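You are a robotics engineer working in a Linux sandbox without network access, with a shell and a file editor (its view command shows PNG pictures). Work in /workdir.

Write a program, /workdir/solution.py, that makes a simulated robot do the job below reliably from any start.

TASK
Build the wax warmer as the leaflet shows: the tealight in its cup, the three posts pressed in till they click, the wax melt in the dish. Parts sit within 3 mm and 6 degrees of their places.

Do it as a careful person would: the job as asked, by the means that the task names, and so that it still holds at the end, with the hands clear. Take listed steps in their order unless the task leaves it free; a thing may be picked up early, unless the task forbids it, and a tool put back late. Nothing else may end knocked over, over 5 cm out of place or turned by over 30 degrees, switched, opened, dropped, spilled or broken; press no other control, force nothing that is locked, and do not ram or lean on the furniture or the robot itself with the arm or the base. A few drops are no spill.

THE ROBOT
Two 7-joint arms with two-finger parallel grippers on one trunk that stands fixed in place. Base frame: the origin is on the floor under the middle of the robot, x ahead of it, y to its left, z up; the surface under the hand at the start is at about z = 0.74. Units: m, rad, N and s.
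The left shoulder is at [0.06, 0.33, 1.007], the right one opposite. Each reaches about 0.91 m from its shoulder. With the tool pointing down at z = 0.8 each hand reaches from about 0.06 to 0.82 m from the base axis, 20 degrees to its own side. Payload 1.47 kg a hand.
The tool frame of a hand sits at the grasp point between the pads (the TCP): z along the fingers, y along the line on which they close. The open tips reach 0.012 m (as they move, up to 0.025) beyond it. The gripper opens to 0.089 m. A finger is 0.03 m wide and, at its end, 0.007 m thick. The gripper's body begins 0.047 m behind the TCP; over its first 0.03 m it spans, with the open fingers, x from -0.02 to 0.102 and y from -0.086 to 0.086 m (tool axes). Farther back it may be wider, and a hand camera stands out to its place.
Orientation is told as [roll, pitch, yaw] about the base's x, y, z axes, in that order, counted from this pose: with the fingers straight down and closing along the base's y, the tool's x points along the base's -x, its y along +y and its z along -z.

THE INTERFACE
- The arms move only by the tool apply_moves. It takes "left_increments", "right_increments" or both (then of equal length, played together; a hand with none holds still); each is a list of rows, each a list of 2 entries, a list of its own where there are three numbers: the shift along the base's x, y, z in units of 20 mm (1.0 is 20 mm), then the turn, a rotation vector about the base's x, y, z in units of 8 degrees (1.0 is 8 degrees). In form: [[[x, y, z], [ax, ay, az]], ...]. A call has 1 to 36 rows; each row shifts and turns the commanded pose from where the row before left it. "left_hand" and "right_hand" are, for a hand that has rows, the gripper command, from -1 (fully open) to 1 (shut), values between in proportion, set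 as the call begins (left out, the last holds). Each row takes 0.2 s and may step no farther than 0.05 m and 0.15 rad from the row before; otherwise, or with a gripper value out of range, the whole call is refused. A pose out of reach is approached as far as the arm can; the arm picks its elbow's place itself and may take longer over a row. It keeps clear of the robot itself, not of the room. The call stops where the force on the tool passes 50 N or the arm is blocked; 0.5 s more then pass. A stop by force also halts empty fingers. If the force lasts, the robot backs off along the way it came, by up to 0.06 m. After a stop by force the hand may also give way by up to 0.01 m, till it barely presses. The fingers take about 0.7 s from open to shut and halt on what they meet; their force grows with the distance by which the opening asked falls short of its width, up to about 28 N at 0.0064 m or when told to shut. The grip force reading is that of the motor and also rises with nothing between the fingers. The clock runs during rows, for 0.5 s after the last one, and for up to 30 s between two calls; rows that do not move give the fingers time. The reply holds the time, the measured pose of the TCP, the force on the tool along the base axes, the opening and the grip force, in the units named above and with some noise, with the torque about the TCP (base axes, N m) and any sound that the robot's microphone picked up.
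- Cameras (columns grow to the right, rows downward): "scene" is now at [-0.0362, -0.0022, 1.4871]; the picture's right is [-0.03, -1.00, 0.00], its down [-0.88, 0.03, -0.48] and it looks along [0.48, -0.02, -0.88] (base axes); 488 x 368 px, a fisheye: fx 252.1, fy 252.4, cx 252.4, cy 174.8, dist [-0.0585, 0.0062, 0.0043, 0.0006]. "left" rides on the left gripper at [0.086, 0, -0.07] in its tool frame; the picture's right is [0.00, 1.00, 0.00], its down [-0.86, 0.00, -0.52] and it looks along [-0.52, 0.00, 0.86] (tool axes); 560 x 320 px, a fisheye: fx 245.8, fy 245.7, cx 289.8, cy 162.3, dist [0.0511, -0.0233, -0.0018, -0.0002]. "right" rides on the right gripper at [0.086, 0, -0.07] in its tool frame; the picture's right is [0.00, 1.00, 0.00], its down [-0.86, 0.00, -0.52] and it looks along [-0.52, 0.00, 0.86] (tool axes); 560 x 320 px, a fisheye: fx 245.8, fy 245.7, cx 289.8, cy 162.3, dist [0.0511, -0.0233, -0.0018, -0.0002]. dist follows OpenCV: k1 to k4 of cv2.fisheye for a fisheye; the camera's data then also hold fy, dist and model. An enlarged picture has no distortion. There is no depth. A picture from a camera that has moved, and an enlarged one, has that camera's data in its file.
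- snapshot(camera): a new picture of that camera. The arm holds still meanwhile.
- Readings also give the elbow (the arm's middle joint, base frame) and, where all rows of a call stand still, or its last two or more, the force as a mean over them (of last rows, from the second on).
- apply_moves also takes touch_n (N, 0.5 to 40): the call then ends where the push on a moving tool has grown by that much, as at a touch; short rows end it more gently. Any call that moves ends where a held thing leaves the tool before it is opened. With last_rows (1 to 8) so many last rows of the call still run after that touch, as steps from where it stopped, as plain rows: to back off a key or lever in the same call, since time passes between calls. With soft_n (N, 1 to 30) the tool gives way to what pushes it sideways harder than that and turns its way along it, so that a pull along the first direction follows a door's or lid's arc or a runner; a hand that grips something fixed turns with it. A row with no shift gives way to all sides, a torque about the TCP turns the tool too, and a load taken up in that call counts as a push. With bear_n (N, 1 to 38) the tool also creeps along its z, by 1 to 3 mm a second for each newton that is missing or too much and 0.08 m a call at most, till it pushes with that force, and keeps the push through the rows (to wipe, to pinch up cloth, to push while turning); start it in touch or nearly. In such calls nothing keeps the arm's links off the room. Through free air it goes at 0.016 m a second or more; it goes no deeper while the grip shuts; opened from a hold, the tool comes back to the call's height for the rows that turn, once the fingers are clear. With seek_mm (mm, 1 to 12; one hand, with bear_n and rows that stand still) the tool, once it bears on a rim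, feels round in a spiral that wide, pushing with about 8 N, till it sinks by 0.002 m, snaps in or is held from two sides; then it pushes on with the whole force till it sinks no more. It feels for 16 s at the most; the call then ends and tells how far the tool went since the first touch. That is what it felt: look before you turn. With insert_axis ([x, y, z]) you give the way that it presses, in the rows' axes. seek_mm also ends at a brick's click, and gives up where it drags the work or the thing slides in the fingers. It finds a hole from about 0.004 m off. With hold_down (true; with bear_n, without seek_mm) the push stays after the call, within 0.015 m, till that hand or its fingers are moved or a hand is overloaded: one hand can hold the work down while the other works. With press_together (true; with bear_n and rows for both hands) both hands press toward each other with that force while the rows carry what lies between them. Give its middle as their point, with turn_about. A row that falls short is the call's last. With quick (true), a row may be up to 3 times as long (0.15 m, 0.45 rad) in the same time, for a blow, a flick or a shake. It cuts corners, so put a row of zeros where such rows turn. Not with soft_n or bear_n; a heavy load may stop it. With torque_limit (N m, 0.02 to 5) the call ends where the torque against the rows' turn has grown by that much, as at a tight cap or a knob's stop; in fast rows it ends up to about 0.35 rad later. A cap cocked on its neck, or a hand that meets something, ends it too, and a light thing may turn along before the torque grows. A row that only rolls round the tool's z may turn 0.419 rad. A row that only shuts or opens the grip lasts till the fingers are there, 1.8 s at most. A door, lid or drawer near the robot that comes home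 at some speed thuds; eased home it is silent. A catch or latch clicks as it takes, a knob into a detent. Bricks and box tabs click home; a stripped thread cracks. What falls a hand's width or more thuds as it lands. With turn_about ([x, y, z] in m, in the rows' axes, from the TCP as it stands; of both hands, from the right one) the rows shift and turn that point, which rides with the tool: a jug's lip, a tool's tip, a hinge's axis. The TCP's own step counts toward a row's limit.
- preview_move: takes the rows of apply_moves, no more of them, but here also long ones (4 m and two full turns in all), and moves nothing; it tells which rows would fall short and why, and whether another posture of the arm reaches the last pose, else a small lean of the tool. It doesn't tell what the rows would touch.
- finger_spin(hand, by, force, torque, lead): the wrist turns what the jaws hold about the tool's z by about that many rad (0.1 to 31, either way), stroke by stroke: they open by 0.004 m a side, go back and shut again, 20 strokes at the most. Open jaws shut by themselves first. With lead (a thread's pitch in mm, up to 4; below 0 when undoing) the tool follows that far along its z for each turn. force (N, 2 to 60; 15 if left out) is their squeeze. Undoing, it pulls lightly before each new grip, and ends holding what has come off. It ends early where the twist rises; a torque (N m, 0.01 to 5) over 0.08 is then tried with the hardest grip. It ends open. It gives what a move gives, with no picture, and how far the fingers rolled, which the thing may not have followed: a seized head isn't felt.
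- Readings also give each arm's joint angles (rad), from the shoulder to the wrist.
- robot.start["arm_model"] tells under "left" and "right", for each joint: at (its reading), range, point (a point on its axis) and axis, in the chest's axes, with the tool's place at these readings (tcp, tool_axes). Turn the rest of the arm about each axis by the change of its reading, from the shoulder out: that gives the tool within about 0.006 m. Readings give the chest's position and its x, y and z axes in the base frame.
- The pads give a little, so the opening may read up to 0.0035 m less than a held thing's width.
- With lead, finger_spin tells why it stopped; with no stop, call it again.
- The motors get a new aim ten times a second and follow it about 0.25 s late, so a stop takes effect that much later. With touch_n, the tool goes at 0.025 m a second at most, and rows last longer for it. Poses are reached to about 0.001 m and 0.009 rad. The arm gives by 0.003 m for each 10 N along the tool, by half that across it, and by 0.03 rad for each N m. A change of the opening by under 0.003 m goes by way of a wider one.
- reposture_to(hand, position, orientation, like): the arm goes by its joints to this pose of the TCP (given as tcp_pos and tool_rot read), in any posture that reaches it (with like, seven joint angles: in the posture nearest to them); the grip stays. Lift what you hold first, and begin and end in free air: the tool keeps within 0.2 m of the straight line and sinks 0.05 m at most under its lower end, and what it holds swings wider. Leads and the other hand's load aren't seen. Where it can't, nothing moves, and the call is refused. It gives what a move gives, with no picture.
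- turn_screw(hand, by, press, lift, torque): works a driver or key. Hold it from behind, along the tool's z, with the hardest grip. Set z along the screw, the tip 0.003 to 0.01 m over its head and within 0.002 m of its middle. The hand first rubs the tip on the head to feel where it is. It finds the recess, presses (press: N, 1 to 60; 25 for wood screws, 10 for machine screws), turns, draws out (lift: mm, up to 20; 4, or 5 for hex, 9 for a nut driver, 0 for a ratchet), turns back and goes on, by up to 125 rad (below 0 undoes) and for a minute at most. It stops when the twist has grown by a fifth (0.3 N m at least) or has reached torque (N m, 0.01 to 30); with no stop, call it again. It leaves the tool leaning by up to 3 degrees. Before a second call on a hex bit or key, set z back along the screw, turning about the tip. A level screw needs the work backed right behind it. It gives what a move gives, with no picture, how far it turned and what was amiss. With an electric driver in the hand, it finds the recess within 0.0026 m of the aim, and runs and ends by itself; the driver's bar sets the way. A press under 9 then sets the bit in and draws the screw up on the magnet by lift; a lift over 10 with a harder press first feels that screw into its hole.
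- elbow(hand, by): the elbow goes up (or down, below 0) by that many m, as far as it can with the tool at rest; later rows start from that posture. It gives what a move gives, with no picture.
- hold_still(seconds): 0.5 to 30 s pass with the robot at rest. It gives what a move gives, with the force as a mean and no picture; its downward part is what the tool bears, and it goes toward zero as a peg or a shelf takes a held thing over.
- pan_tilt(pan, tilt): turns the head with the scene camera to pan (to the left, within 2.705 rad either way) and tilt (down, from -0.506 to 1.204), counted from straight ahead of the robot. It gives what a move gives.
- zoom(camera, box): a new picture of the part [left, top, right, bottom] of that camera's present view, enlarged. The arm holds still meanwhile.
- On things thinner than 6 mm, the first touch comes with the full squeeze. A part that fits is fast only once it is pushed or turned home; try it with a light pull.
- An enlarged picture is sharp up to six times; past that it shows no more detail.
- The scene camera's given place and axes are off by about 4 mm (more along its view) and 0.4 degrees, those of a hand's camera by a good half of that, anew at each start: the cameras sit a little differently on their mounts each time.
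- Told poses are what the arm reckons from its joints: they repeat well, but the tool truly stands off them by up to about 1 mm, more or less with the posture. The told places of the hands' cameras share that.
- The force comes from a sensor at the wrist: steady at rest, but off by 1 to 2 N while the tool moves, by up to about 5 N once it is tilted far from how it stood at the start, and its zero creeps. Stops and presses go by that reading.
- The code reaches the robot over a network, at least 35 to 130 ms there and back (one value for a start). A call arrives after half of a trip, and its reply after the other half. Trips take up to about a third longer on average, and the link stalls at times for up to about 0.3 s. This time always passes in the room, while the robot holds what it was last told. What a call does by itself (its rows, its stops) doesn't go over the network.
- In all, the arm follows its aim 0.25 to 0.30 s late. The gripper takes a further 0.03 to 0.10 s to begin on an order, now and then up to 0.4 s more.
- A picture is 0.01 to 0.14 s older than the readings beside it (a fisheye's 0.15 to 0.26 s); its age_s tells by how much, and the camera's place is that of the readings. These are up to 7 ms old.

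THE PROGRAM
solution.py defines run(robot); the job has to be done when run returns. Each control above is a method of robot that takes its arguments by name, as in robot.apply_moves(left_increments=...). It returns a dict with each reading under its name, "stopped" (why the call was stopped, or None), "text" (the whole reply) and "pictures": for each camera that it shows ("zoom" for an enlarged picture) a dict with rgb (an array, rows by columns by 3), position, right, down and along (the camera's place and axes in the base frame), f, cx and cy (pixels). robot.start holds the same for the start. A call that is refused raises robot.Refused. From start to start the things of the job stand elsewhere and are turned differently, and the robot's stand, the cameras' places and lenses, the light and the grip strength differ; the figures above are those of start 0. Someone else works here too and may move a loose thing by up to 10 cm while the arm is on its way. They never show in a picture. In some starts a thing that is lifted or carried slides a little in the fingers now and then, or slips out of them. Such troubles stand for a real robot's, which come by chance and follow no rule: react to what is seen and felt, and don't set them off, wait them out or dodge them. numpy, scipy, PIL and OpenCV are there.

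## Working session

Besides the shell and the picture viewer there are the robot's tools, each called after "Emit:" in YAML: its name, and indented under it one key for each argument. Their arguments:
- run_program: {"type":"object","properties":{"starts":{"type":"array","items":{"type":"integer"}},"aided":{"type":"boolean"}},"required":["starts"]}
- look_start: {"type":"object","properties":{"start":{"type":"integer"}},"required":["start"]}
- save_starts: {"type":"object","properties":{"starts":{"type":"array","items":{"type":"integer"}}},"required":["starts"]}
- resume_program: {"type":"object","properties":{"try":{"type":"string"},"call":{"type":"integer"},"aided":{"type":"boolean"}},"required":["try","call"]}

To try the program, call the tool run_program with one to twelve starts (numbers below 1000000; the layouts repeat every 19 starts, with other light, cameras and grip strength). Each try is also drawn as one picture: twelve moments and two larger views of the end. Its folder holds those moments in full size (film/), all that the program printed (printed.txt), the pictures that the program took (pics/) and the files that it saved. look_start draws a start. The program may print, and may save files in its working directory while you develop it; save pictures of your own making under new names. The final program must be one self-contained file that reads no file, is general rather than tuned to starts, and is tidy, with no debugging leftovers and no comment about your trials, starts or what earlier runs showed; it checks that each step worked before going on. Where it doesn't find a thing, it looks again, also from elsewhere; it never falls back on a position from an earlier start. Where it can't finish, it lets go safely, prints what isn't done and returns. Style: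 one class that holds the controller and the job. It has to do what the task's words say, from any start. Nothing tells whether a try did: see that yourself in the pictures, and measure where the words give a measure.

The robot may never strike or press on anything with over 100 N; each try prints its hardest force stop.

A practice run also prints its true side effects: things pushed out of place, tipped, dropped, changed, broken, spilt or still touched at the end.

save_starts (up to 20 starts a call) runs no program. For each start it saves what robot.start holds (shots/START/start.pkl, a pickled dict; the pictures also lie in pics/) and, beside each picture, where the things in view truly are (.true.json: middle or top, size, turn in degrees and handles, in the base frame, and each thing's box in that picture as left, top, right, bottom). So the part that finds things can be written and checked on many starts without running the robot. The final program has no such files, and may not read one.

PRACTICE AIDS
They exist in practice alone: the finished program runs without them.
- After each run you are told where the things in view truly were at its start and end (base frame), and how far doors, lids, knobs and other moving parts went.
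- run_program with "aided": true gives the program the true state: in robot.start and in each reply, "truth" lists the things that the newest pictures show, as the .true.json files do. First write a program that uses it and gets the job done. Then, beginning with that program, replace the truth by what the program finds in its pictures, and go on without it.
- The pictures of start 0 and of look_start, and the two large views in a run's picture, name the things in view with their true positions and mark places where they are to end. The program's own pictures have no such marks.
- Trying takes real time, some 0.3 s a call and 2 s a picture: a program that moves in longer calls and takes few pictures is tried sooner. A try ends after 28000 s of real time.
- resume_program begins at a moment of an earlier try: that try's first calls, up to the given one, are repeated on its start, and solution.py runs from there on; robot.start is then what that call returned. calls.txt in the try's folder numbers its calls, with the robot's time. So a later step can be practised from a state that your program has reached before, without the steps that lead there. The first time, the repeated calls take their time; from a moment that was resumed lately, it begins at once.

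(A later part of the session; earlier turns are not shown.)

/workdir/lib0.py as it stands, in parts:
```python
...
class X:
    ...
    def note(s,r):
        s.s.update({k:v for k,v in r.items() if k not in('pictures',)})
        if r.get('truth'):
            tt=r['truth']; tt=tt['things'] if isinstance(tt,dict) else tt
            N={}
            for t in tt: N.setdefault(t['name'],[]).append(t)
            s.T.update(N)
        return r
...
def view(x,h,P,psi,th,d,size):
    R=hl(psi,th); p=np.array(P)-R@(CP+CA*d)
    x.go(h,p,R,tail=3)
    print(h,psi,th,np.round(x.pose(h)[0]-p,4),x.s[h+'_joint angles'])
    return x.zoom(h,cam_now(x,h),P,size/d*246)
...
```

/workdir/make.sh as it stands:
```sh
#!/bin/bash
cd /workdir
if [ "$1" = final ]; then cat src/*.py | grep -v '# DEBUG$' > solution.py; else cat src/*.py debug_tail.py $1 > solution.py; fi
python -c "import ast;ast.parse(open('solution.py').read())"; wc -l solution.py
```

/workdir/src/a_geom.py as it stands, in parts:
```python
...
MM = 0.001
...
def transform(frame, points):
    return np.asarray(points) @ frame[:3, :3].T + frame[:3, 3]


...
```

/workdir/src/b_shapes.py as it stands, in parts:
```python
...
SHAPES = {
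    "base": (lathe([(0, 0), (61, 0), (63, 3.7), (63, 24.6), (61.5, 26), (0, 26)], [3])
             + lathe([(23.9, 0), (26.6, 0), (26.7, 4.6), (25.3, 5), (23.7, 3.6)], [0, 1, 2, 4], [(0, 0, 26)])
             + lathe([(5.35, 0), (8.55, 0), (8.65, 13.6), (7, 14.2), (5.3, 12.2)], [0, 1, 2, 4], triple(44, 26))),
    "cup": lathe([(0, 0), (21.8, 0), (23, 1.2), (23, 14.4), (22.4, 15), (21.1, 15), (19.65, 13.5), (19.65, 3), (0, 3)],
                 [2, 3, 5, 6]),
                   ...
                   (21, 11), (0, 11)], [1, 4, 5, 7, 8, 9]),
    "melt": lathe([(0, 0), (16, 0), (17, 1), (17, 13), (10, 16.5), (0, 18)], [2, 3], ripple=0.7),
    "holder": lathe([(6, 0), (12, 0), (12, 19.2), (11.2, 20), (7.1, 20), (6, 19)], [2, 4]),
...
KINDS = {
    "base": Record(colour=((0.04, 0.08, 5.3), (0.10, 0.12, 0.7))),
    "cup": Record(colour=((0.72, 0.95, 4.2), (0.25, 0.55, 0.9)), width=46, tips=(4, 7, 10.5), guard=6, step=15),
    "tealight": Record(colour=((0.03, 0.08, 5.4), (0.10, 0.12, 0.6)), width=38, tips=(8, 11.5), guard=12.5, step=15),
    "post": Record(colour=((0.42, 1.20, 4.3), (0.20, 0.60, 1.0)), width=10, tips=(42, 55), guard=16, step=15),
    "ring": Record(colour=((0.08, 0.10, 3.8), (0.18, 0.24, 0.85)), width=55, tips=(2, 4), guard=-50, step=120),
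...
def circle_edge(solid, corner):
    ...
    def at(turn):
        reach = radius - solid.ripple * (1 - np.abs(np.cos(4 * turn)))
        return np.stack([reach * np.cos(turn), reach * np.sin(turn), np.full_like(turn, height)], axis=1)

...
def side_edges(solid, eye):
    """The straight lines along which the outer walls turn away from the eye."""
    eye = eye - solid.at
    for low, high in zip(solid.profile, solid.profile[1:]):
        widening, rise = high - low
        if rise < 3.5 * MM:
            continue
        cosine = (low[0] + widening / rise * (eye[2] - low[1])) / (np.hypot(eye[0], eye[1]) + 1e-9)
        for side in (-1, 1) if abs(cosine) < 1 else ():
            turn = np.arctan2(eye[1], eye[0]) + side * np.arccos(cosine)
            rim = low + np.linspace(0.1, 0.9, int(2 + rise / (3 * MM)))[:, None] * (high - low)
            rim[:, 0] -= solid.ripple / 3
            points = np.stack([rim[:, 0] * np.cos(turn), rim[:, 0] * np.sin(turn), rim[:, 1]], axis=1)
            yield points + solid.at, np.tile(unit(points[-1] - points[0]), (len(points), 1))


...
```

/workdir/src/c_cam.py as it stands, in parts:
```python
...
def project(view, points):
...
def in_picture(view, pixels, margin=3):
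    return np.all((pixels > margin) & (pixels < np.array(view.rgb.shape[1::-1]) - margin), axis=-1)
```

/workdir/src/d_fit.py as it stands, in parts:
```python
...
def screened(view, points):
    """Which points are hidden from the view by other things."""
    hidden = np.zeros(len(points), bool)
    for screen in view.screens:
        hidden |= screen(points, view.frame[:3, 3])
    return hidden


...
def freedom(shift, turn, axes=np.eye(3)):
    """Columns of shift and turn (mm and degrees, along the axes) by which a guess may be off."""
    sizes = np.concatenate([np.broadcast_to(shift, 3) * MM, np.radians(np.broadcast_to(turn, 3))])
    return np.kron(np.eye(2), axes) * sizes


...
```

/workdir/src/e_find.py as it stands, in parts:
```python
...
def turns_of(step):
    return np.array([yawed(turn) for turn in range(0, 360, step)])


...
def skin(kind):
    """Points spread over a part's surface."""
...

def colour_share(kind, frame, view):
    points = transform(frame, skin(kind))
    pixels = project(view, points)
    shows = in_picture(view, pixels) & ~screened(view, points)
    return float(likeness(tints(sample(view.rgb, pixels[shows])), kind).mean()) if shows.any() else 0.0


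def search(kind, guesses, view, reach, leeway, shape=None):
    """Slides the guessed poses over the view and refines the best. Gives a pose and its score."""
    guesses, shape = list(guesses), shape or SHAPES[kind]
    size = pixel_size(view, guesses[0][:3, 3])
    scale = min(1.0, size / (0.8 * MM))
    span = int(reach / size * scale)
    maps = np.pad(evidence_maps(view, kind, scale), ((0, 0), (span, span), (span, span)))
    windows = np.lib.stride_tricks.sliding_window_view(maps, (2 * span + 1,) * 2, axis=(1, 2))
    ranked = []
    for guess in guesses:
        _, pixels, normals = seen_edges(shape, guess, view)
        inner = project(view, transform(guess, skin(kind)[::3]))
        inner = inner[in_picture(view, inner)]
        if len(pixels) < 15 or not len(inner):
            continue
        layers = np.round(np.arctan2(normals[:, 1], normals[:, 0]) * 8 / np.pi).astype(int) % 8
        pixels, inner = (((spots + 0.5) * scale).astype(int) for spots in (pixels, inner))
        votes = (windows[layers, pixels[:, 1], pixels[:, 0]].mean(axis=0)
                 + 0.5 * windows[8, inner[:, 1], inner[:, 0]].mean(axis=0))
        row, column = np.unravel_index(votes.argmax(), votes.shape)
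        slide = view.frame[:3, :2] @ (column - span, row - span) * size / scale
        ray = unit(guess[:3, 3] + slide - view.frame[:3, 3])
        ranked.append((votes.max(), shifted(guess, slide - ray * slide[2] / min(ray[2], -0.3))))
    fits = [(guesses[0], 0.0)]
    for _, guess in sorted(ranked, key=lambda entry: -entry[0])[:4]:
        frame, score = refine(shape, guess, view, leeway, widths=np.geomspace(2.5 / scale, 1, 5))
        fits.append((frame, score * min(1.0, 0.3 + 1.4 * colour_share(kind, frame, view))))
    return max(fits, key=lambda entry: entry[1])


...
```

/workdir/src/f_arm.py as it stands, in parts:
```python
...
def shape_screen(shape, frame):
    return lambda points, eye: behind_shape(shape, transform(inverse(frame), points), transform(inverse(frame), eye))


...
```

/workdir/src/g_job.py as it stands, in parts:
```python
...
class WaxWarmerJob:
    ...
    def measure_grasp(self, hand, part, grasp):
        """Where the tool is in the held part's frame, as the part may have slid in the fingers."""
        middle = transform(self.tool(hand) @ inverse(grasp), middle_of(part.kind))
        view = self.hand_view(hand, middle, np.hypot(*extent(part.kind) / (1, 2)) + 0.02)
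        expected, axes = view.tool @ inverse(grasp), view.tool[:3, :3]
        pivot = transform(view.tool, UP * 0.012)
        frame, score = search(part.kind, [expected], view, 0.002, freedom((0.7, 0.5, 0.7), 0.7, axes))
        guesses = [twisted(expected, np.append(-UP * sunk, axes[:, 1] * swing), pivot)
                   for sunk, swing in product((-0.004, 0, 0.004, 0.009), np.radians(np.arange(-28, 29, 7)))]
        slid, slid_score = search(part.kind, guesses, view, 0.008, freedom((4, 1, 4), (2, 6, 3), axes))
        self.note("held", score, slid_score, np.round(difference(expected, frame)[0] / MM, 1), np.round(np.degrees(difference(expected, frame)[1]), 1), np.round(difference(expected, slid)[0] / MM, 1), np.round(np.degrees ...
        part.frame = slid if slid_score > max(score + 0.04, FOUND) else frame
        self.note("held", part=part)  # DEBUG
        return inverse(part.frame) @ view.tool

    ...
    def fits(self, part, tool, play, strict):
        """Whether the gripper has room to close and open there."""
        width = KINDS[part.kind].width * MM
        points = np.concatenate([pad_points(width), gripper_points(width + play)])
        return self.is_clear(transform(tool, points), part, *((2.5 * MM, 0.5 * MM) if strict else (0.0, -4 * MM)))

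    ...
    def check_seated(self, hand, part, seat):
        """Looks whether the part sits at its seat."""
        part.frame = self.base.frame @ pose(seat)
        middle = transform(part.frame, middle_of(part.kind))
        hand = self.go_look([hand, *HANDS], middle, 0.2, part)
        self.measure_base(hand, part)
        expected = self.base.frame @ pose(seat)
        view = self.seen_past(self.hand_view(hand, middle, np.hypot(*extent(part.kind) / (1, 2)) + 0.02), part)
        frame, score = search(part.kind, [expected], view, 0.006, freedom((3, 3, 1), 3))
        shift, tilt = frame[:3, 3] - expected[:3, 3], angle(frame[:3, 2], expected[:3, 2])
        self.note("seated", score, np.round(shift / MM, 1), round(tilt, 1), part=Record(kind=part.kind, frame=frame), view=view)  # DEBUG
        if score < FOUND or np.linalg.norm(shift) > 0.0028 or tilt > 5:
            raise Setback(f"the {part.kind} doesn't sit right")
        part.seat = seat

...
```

View /workdir/pics/m.png

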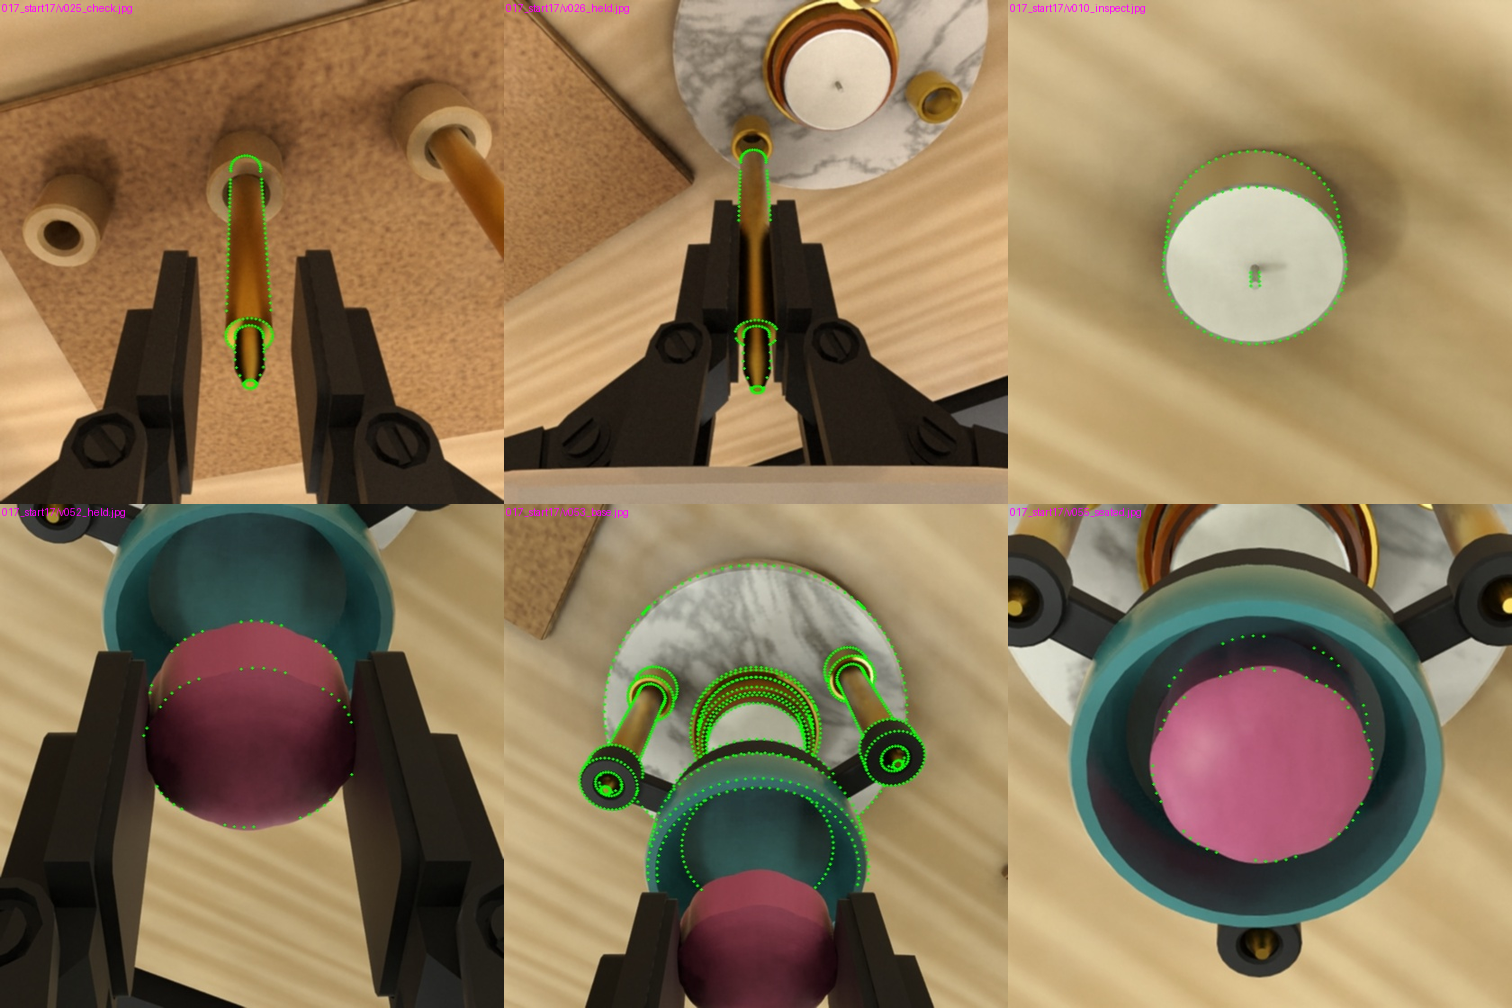

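```bash
cd /workdir && python - <<'E'
p='/workdir/src/b_shapes.py'; s=open(p).read()
s=s.replace("[(0, 0), (16, 0), (17, 1), (17, 13), (10, 16.5), (0, 18)]","[(0, 0), (15.5, 0), (16.3, 1), (16.3, 13), (10, 16.5), (0, 18.5)]")
s=s.replace("reach = radius - solid.ripple * (1 - np.abs(np.cos(4 * turn)))","reach = radius + solid.ripple * np.abs(np.cos(4 * turn))")
s=s.replace("rim[:, 0] -= solid.ripple / 3","rim[:, 0] += solid.ripple * 2 / 3")
open(p,'w').write(s)
p='/workdir/src/e_find.py'; s=open(p).read()
s=s.replace("""def colour_share(kind, frame, view):
    points = transform(frame, skin(kind))
    pixels = project(view, points)
    shows = in_picture(view, pixels) & ~screened(view, points)
""","""def colour_share(kind, shape, frame, view):
    \"\"\"How much of a part has its colour, leaving out what other solids of the shape cover.\"\"\"
    points = transform(frame, skin(kind))
    pixels = project(view, points)
    covered = shape_screen(shape[len(SHAPES[kind]):], frame)(points, view.frame[:3, 3])
    shows = in_picture(view, pixels) & ~screened(view, points) & ~covered
""").replace("colour_share(kind, frame, view)))","colour_share(kind, shape, frame, view)))")
open(p,'w').write(s)
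p='/workdir/src/g_job.py'; s=open(p).read()
s=s.replace("*((2.5 * MM, 0.5 * MM) if strict else (0.0, -4 * MM)))","*((play / 2 - 2.6 * MM, 0.5 * MM) if strict else (-0.3 * MM, -4 * MM)))")
s=s.replace("freedom((4, 1, 4), (2, 6, 3), axes)","freedom((4, 1, 4), (1, 6, 0.7), axes)")
s=s.replace("search(part.kind, [expected], view, 0.006, freedom((3, 3, 1), 3))","search(part.kind, expected @ turns_of(KINDS[part.kind].step)[:3], view, 0.006, freedom((3, 3, 1), 3))")
s=s.replace("""        self.note("held", part=part)  # DEBUG\n""","")
open(p,'w').write(s)
E
./make.sh; cat > brief.sh <<'E'
#!/bin/bash
for d in "$@"; do echo "== $d $(tail -1 $d/log.txt | cut -d' ' -f1,2)"; python - $d <<'P'
import sys,re
out=[]
for l in open(sys.argv[1]+'/log.txt'):
    w=l.split(); m=re.search(r'err \[(.*?)\] tilt (\S+) (\S+)',l); bad=False
    if m and w[2]!='spot': e=[abs(float(x)) for x in m[1].split()]; bad=max(e)>2.0 or abs(float(m[2])-float(m[3]))>3
    if m and w[2]=='spot': bad=max(abs(float(x)) for x in m[1].split())>15
    y=re.search(r'yaw (\S+)',l)
    if y and w[2]!='spot' and abs(float(y[1]))>4: bad=True
    if w[2]=='down': bad=abs(float(w[7]))>1.5
    if w[2]=='plan': bad=w[4]=='False' or float(w[6])>4
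    if w[2]=='heard': bad='snap' not in l
    if w[2] in('base','check','seated') and float(w[3])<0.45: bad=True
    if w[2]=='calibrate': bad=float(w[4])<0.8
    if bad or w[2] not in('spot','down','plan','heard','base','check','seated','calibrate','inspect','held','grip'): print(re.sub(' +',' ',l.strip())[:170])
P
done
E
chmod +x brief.sh
```

```text
1221 solution.py
```

Emit:
run_program:
  starts: [2,4,9,18]
  aided: true

```text
start 2: the program ran to its end; ended at 402 s after 236 calls; force stops 0; side effects: none; picture: runs/018_start2/film.png
truly, at the start (base frame, m): warmer base middle [0.662, 0.005, 0.76], turned 89.0 degrees; amber candle cup middle [0.616, -0.121, 0.756], turned -177.0 degrees; white tealight middle [0.675, -0.265, 0.761], turned -147.0 degrees; three-armed ring middle [0.507, 0.049, 0.745], turned 94.0 degrees; melt dish middle [0.893, -0.201, 0.752], turned 34.0 degrees; flower wax melt middle [0.502, -0.273, 0.755], turned -65.0 degrees; brass post middle [0.687, 0.315, 0.794], turned 90.0 degrees; brass post middle [0.687, 0.255, 0.794], turned 90.0 degrees; brass post middle [0.687, 0.195, 0.794], turned 90.0 degrees; post board middle [0.625, 0.255, 0.754], turned -90.0 degrees; dish board middle [0.599, -0.207, 0.744], turned -75.0 degrees; wax warmer leaflet middle [0.857, 0.15, 0.873], turned -89.0 degrees; teal t-shirt middle [0.623, 0.584, 0.79], its own corners (two of the hem, then the upper outer ends) [[0.722, 0.541, 0.746], [0.69, 0.56, 0.745], [0.72, 0.624, 0.775], [0.72, 0.609, 0.748]], the middle of its top edge [0.564, 0.606, 0.822], 12% lying open
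truly, at the end (base frame, m): warmer base middle [0.662, 0.005, 0.76], turned 89.0 degrees; amber candle cup middle [0.662, 0.006, 0.773], turned -178.0 degrees; white tealight middle [0.662, 0.006, 0.782], turned -134.0 degrees; three-armed ring middle [0.651, 0.006, 0.849], turned 89.0 degrees; melt dish middle [0.662, 0.006, 0.859], turned 60.0 degrees; flower wax melt middle [0.662, 0.008, 0.867], turned -70.0 degrees; brass post middle [0.685, 0.043, 0.812], turned 59.0 degrees; brass post middle [0.683, -0.033, 0.812], turned 74.0 degrees; brass post middle [0.618, 0.006, 0.812], turned 74.0 degrees; teal t-shirt middle [0.623, 0.584, 0.79], its own corners (two of the hem, then the upper outer ends) [[0.722, 0.541, 0.746], [0.69, 0.56, 0.745], [0.72, 0.624, 0.775], [0.72, 0.609, 0.748]], the middle of its top edge [0.564, 0.606, 0.822], 12% lying open; folded teal t-shirt middle [0.679, -0.529, 0.769], turned -89.0 degrees; washing basket middle [0.62, 0.59, 0.782], turned -90.0 degrees; folded teal t-shirt middle [0.696, -0.524, 0.749], turned -91.0 degrees; post board middle [0.625, 0.255, 0.754], turned -90.0 degrees; dish board middle [0.599, -0.207, 0.744], turned -75.0 degrees
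Setback: the melt has moved
Setback: stopped in row 14 (right hand): the held thing left the tool; the commanded pose is now the measured one
The wax warmer is built.

start 4: the program ran to its end; ended at 511 s after 221 calls; force stops 0; side effects: none; picture: runs/018_start4/film.png
truly, at the start (base frame, m): warmer base middle [0.742, -0.137, 0.76], turned 1.0 degrees; amber candle cup middle [0.559, -0.314, 0.753], turned -81.0 degrees; white tealight middle [0.527, -0.15, 0.752], turned 159.0 degrees; three-armed ring middle [0.591, 0.017, 0.754], turned -17.0 degrees; melt dish middle [0.568, -0.45, 0.753], turned -105.0 degrees; flower wax melt middle [0.683, -0.457, 0.749], turned 67.0 degrees; brass post middle [0.737, 0.165, 0.794], turned 90.0 degrees; brass post middle [0.737, 0.105, 0.794], turned 90.0 degrees; brass post middle [0.737, 0.045, 0.794], turned 90.0 degrees; dish board middle [0.675, -0.335, 0.744], turned -90.0 degrees; teal t-shirt middle [0.673, 0.434, 0.79], its own corners (two of the hem, then the upper outer ends) [[0.772, 0.391, 0.746], [0.74, 0.41, 0.745], [0.77, 0.474, 0.775], [0.77, 0.459, 0.748]], the middle of its top edge [0.615, 0.456, 0.822], 12% lying open; washing basket middle [0.67, 0.44, 0.782], turned -90.0 degrees
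truly, at the end (base frame, m): warmer base middle [0.742, -0.137, 0.76], turned 1.0 degrees; amber candle cup middle [0.743, -0.137, 0.773], turned -4.0 degrees; white tealight middle [0.743, -0.137, 0.782], turned 143.0 degrees; three-armed ring middle [0.594, 0.017, 0.753], turned -17.0 degrees; melt dish middle [0.568, -0.45, 0.753], turned -105.0 degrees; flower wax melt middle [0.683, -0.457, 0.749], turned 67.0 degrees; brass post middle [0.739, 0.168, 0.794], turned 91.0 degrees; brass post middle [0.78, -0.158, 0.812], turned 75.0 degrees; brass post middle [0.761, -0.071, 0.77], turned 126.0 degrees; teal t-shirt middle [0.673, 0.434, 0.79], its own corners (two of the hem, then the upper outer ends) [[0.772, 0.391, 0.746], [0.74, 0.41, 0.745], [0.77, 0.474, 0.775], [0.77, 0.459, 0.748]], the middle of its top edge [0.615, 0.456, 0.822], 12% lying open; washing basket middle [0.67, 0.44, 0.782], turned -90.0 degrees; dish board middle [0.675, -0.335, 0.744], turned -90.0 degrees
Setback: the post doesn't go in
Setback: the post is nowhere to be seen
Setback: the post can't be gripped where it is
Setback: the post can't be gripped where it is
Setback: the post can't be gripped where it is
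Setback: the post can't be gripped where it is
Setback: the post can't be gripped where it is
Not done: post, post, ring, dish, melt not in place.

start 9: the program ran to its end; ended at 357 s after 213 calls; force stops 0; side effects: none; picture: runs/018_start9/film.png
truly, at the start (base frame, m): warmer base middle [0.656, -0.048, 0.76], turned -106.0 degrees; amber candle cup middle [0.732, -0.296, 0.756], turned -178.0 degrees; white tealight middle [0.739, -0.378, 0.759], turned -54.0 degrees; three-armed ring middle [0.508, 0.102, 0.75], turned -108.0 degrees; melt dish middle [0.527, -0.161, 0.752], turned -107.0 degrees; flower wax melt middle [0.468, -0.372, 0.749], turned 40.0 degrees; brass post middle [0.687, 0.215, 0.794], turned 90.0 degrees; brass post middle [0.687, 0.155, 0.794], turned 90.0 degrees; brass post middle [0.687, 0.095, 0.794], turned 90.0 degrees; post board middle [0.625, 0.155, 0.754], turned -90.0 degrees; teal t-shirt middle [0.623, 0.484, 0.79], its own corners (two of the hem, then the upper outer ends) [[0.722, 0.441, 0.746], [0.69, 0.46, 0.745], [0.72, 0.524, 0.775], [0.72, 0.509, 0.748]], the middle of its top edge [0.565, 0.506, 0.822], 12% lying open; washing basket middle [0.62, 0.49, 0.782], turned -90.0 degrees
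truly, at the end (base frame, m): warmer base middle [0.656, -0.048, 0.76], turned -106.0 degrees; amber candle cup middle [0.656, -0.048, 0.773], turned -104.0 degrees; white tealight middle [0.656, -0.048, 0.782], turned 6.0 degrees; three-armed ring middle [0.653, -0.038, 0.849], turned 14.0 degrees; melt dish middle [0.657, -0.049, 0.859], turned -93.0 degrees; flower wax melt middle [0.657, -0.049, 0.867], turned 75.0 degrees; brass post middle [0.645, -0.006, 0.812], turned 75.0 degrees; brass post middle [0.699, -0.06, 0.812], turned 75.0 degrees; brass post middle [0.625, -0.079, 0.812], turned 74.0 degrees; teal t-shirt middle [0.623, 0.484, 0.79], its own corners (two of the hem, then the upper outer ends) [[0.722, 0.441, 0.746], [0.69, 0.46, 0.745], [0.72, 0.524, 0.775], [0.72, 0.509, 0.748]], the middle of its top edge [0.565, 0.506, 0.822], 12% lying open; washing basket middle [0.62, 0.49, 0.782], turned -90.0 degrees; dish board middle [0.628, -0.29, 0.744], turned -89.0 degrees; folded teal t-shirt middle [0.679, -0.629, 0.769], turned -89.0 degrees; folded teal t-shirt middle [0.696, -0.624, 0.749], turned -91.0 degrees; post board middle [0.625, 0.155, 0.754], turned -90.0 degrees
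The wax warmer is built.

start 18: the program ran to its end; ended at 384 s after 220 calls; force stops 0; side effects: none; picture: runs/018_start18/film.png
truly, at the start (base frame, m): warmer base middle [0.714, -0.028, 0.76], turned 100.0 degrees; amber candle cup middle [0.566, -0.202, 0.755], turned -105.0 degrees; white tealight middle [0.728, -0.333, 0.761], turned 53.0 degrees; three-armed ring middle [0.565, 0.016, 0.745], turned 121.0 degrees; melt dish middle [0.526, -0.337, 0.752], turned -75.0 degrees; flower wax melt middle [0.679, -0.188, 0.758], turned -170.0 degrees; brass post middle [0.737, 0.265, 0.794], turned 90.0 degrees; brass post middle [0.737, 0.205, 0.794], turned 90.0 degrees; brass post middle [0.737, 0.145, 0.794], turned 90.0 degrees; dish board middle [0.667, -0.257, 0.744], turned -96.0 degrees; teal t-shirt middle [0.673, 0.534, 0.79], its own corners (two of the hem, then the upper outer ends) [[0.772, 0.491, 0.746], [0.74, 0.51, 0.745], [0.77, 0.574, 0.775], [0.77, 0.559, 0.748]], the middle of its top edge [0.614, 0.556, 0.822], 12% lying open; washing basket middle [0.67, 0.54, 0.782], turned -90.0 degrees
truly, at the end (base frame, m): warmer base middle [0.714, -0.028, 0.76], turned 100.0 degrees; amber candle cup middle [0.714, -0.028, 0.773], turned 174.0 degrees; white tealight middle [0.714, -0.028, 0.782], turned 80.0 degrees; three-armed ring middle [0.704, -0.03, 0.849], turned 100.0 degrees; melt dish middle [0.715, -0.028, 0.859], turned -28.0 degrees; flower wax melt middle [0.715, -0.028, 0.867], turned -155.0 degrees; brass post middle [0.729, 0.013, 0.812], turned 70.0 degrees; brass post middle [0.671, -0.036, 0.812], turned 70.0 degrees; brass post middle [0.742, -0.062, 0.812], turned 70.0 degrees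; teal t-shirt middle [0.673, 0.534, 0.79], its own corners (two of the hem, then the upper outer ends) [[0.772, 0.491, 0.746], [0.74, 0.51, 0.745], [0.77, 0.574, 0.775], [0.77, 0.559, 0.748]], the middle of its top edge [0.614, 0.556, 0.822], 12% lying open; washing basket middle [0.67, 0.54, 0.782], turned -90.0 degrees; dish board middle [0.667, -0.257, 0.744], turned -96.0 degrees; folded teal t-shirt middle [0.729, -0.579, 0.769], turned -89.0 degrees; folded teal t-shirt middle [0.746, -0.574, 0.749], turned -91.0 degrees; post board middle [0.675, 0.205, 0.754], turned -90.0 degrees
Setback: the tealight has moved
The wax warmer is built.
```

```bash
cd /workdir; ./brief.sh runs/018_*
```

```text
== runs/018_start18 386s c218
39s c19 spot cup 0.38 | err [-12.2 0.7 16.5] tilt 101.1 21
107s c50 check 0.03609467344040997 | err [ 70.5 -48.3 0.7] tilt 0.7 0 v009
109s c52 SETBACK the tealight has moved
173s c90 held 0.46 0.47 [ 0.7 -0.5 0.1] [-0.3 -0.3 0. ] [-16.3 16.2 6. ] [10.8 12.8 0.2] | err [-6.8 8.4 4.6] tilt 16.2 1 v018
212s c116 down False gap 0.0 short 8.8 [-0.7, -0.4, -1.1]
216s c118 held 0.51 0.46 [-0.1 0.1 0.6] [ 0.3 0.6 -0. ] [ 6.1 -2. -2.4] [-1.8 -5.2 0. ] | err [ 1.1 0.6 -4.2] tilt 6.2 1 v026
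222s c121 down True gap 0.0 short -1.7 snap [-5.8, 3.6, 4.3]
374s c210 held 0.79 0.64 [ 0.1 -0.1 -0.5] [-0.1 -0.2 -0.1] [-0.7 -0.5 1.5] [-9.6 20.1 -0.1] | err [1.9 0.5 1.2] tilt 22.5 0 yaw 0.3 v050
== runs/018_start2 396s c234
142s c78 held 0.47 0.44 [-0.2 0.1 0.4] [ 0. 0.1 -0. ] [ 4.4 -2.1 -1.8] [-2.1 -4.2 0.1] | err [ 1.1 0.5 -3.2] tilt 5.0 0 v016
146s c81 down False gap 0.0 short 9.2 [-0.7, -0.9, -0.9]
287s c168 plan right True 1 6.6 lean 40 40 cost 0.0
326s c191 plan right True 10 4.1 lean 20 15 cost 0.0
330s c193 check 0.0175132380825399 | err [ 39.1 -28.2 4.6] tilt 22.3 0 yaw -7.1 v047
331s c195 SETBACK the melt has moved
359s c211 SETBACK stopped in row 14 (right hand): the held thing left the tool; the commanded pose is now the measured one
385s c226 held 0.56 0.59 [-0.3 0.2 -0.6] [ 0.5 -0.3 -0.4] [-1.2 -0.4 1.1] [-10.6 19.1 -0.5] | err [2.1 2.1 1.4] tilt 21.7 1 yaw 5.0 v052
== runs/018_start4 549s c219
19s c14 inspect right base 0.77 | err [-0. -2.2 -1.1] tilt 0.2 0 yaw -0.7 v001
119s c64 seated 0.89 [ 0.4 -1. 0.7] 0.3 | err [ 0.3 -2.5 -0.7] tilt 0.4 0 v013
134s c72 plan right True 1 4.6 lean 30 30 cost 0.0
146s c79 held 0.47 0.48 [0.6 0.2 0. ] [ 0.2 -0.3 0. ] [-18.1 -5.9 -0.6] [-4.1 12.8 -0.2] | err [-8.1 -4. -2.7] tilt 13.9 0 v016
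157s c87 seated 0.53 [ 0.2 -0.4 -0.4] 0.4 | err [ 0.9 -2.5 -2.2] tilt 0.4 0 v019
168s c95 inspect right post 0.69 | err [ 0.8 -1.3 -2.5] tilt 0.7 0 v020
178s c102 held 0.39 0.47 [-1. -0.6 -0.2] [-0. 0.3 0. ] [-21. -14. 3.] [-8.6 12.9 -0.1] | err [-10.6 -8.3 0.6] tilt 16.0 1 v022
182s c105 held 0.36 0.72 [ 0.4 2.4 -0.1] [-0.3 0.4 0. ] [ 0.1 0.4 -1.5] [-1. 2. 0.1] | err [-9.2 -7.5 -4.2] tilt 2.6 15 v024
186s c108 held 0.33 0.66 [ 0.2 1.3 -0.1] [-0.2 0.7 -0. ] [-0.1 0.4 -0. ] [0.2 0.1 0.1] | err [-7.2 -9.1 -5.3] tilt 0.3 17 v026
190s c111 down True gap 0.0 short -5.9 [-0.1, -0.3, -0.2]
195s c113 held 0.69 0.7 [ 0. -0.4 0. ] [-0.3 -0. 0. ] [ 0. -0.6 -0.1] [-0.4 -0.1 -0.1] | err [-7. -9.5 -5.2] tilt 0.6 17 v028
200s c116 down True gap 0.0 short -6.1 [0.3, -0.6, -0.5]
205s c118 held 0.71 0.69 [ 0.1 -0.2 -0.1] [-0.1 -0. 0. ] [ 0. -0.1 -2.3] [-0. -0. -0.] | err [-6.4 -8.9 -6.8] tilt 0.5 17 v030
206s c119 base 0.57 | err [-0.8 -2.1 0.1] tilt 0.2 0 yaw -0.1 v031
210s c121 down True gap 0.0 short -6.7 [0.1, -0.4, -0.1]
214s c123 held 0.71 0.71 [ 0. -0.2 0. ] [-0.2 -0. 0. ] [ 0. -0.2 0.1] [-0.1 -0. -0. ] | err [-6.5 -9.5 -4.7] tilt 0.3 18 v032
220s c126 down True gap 0.0 short -6.6 [-0.1, -0.1, 0.6]
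226s c129 SETBACK the post doesn't go in
243s c135 spot post 0.33 | err [-20.5 -23.6 65.2] tilt 0.3 53
261s c137 spot post 0.33 | err [-20.5 -23.6 65.2] tilt 0.3 53
277s c139 spot post 0.65 | err [ 34.6 -39.9 14.5] tilt 0.2 53
283s c141 inspect right post 0.05718606597757125 | err [-15. 30.6 -22.3] tilt 1.1 0 v034
291s c143 spot post 0.33 | err [ 34.6 -39.9 14.5] tilt 0.2 53
305s c145 spot post 0.33 | err [ 34.6 -39.9 14.5] tilt 0.2 53
325s c149 spot post 0.33 | err [ 34.6 -39.9 14.5] tilt 0.2 53
342s c153 spot post 0.33 | err [ 34.6 -39.9 14.5] tilt 0.2 53
360s c157 spot post 0.33 | err [ 34.6 -39.9 14.5] tilt 0.2 53
378s c161 spot post 0.33 | err [ 34.6 -39.9 14.5] tilt 0.2 53
399s c165 spot post 0.33 | err [ 34.6 -39.9 14.5] tilt 0.2 53
414s c167 spot post 0.33 | err [ 34.6 -39.9 14.5] tilt 0.2 53
414s c167 SETBACK the post is nowhere to be seen
435s c173 spot post 0.33 | err [ 34.6 -39.9 14.5] tilt 0.2 53
448s c175 spot post 0.76 | err [ 13.6 40. -27.5] tilt 0.1 0
455s c177 inspect right post 0.06349477069652061 | err [-23. 34.6 -23.7] tilt 0.3 0 v035
459s c179 spot post 0.51 | err [ 14.5 -14.2 -22.5] tilt 94.6 53
461s c181 inspect right post 0.47 | err [ -0.5 -11.8 -15.5] tilt 80.6 53 v036
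462s c181 SETBACK the post can't be gripped where it is
475s c189 inspect right post 0.39 | err [-25.4 -24.8 -23.9] tilt 92.8 53 v037
475s c189 SETBACK the post can't be gripped where it is
492s c195 spot post 0.33 | err [-25.3 -24.5 -24.6] tilt 92.8 53
509s c197 spot post 0.66 | err [ 35.2 -39.8 14.5] tilt 0.1 53
515s c199 inspect right post 0.06709506908618176 | err [-22.5 36.2 -23.9] tilt 0.4 0 v038
519s c201 spot post 0.51 | err [ 14.5 -14.3 -22.2] tilt 95.2 53
522s c203 inspect right post 0.49 | err [ -0.3 -12.2 -15.3] tilt 80.1 53 v039
523s c203 SETBACK the post can't be gripped where it is
536s c211 inspect right post 0.33 | err [-11.6 -6.7 -16.6] tilt 85.1 53 v040
536s c211 SETBACK the post can't be gripped where it is
549s c219 inspect right post 0.45 | err [-18.5 -23.3 -28.2] tilt 99.2 53 v041
549s c219 SETBACK the post can't be gripped where it is
== runs/018_start9 359s c211
183s c104 down False gap 0.0 short 9.3 [-0.2, 0.1, -1.0]
228s c132 down False gap 0.0 short 9.2 [-0.2, -0.2, -1.0]
258s c150 plan left True 5 5.8 lean 27 30 cost 0.0
```

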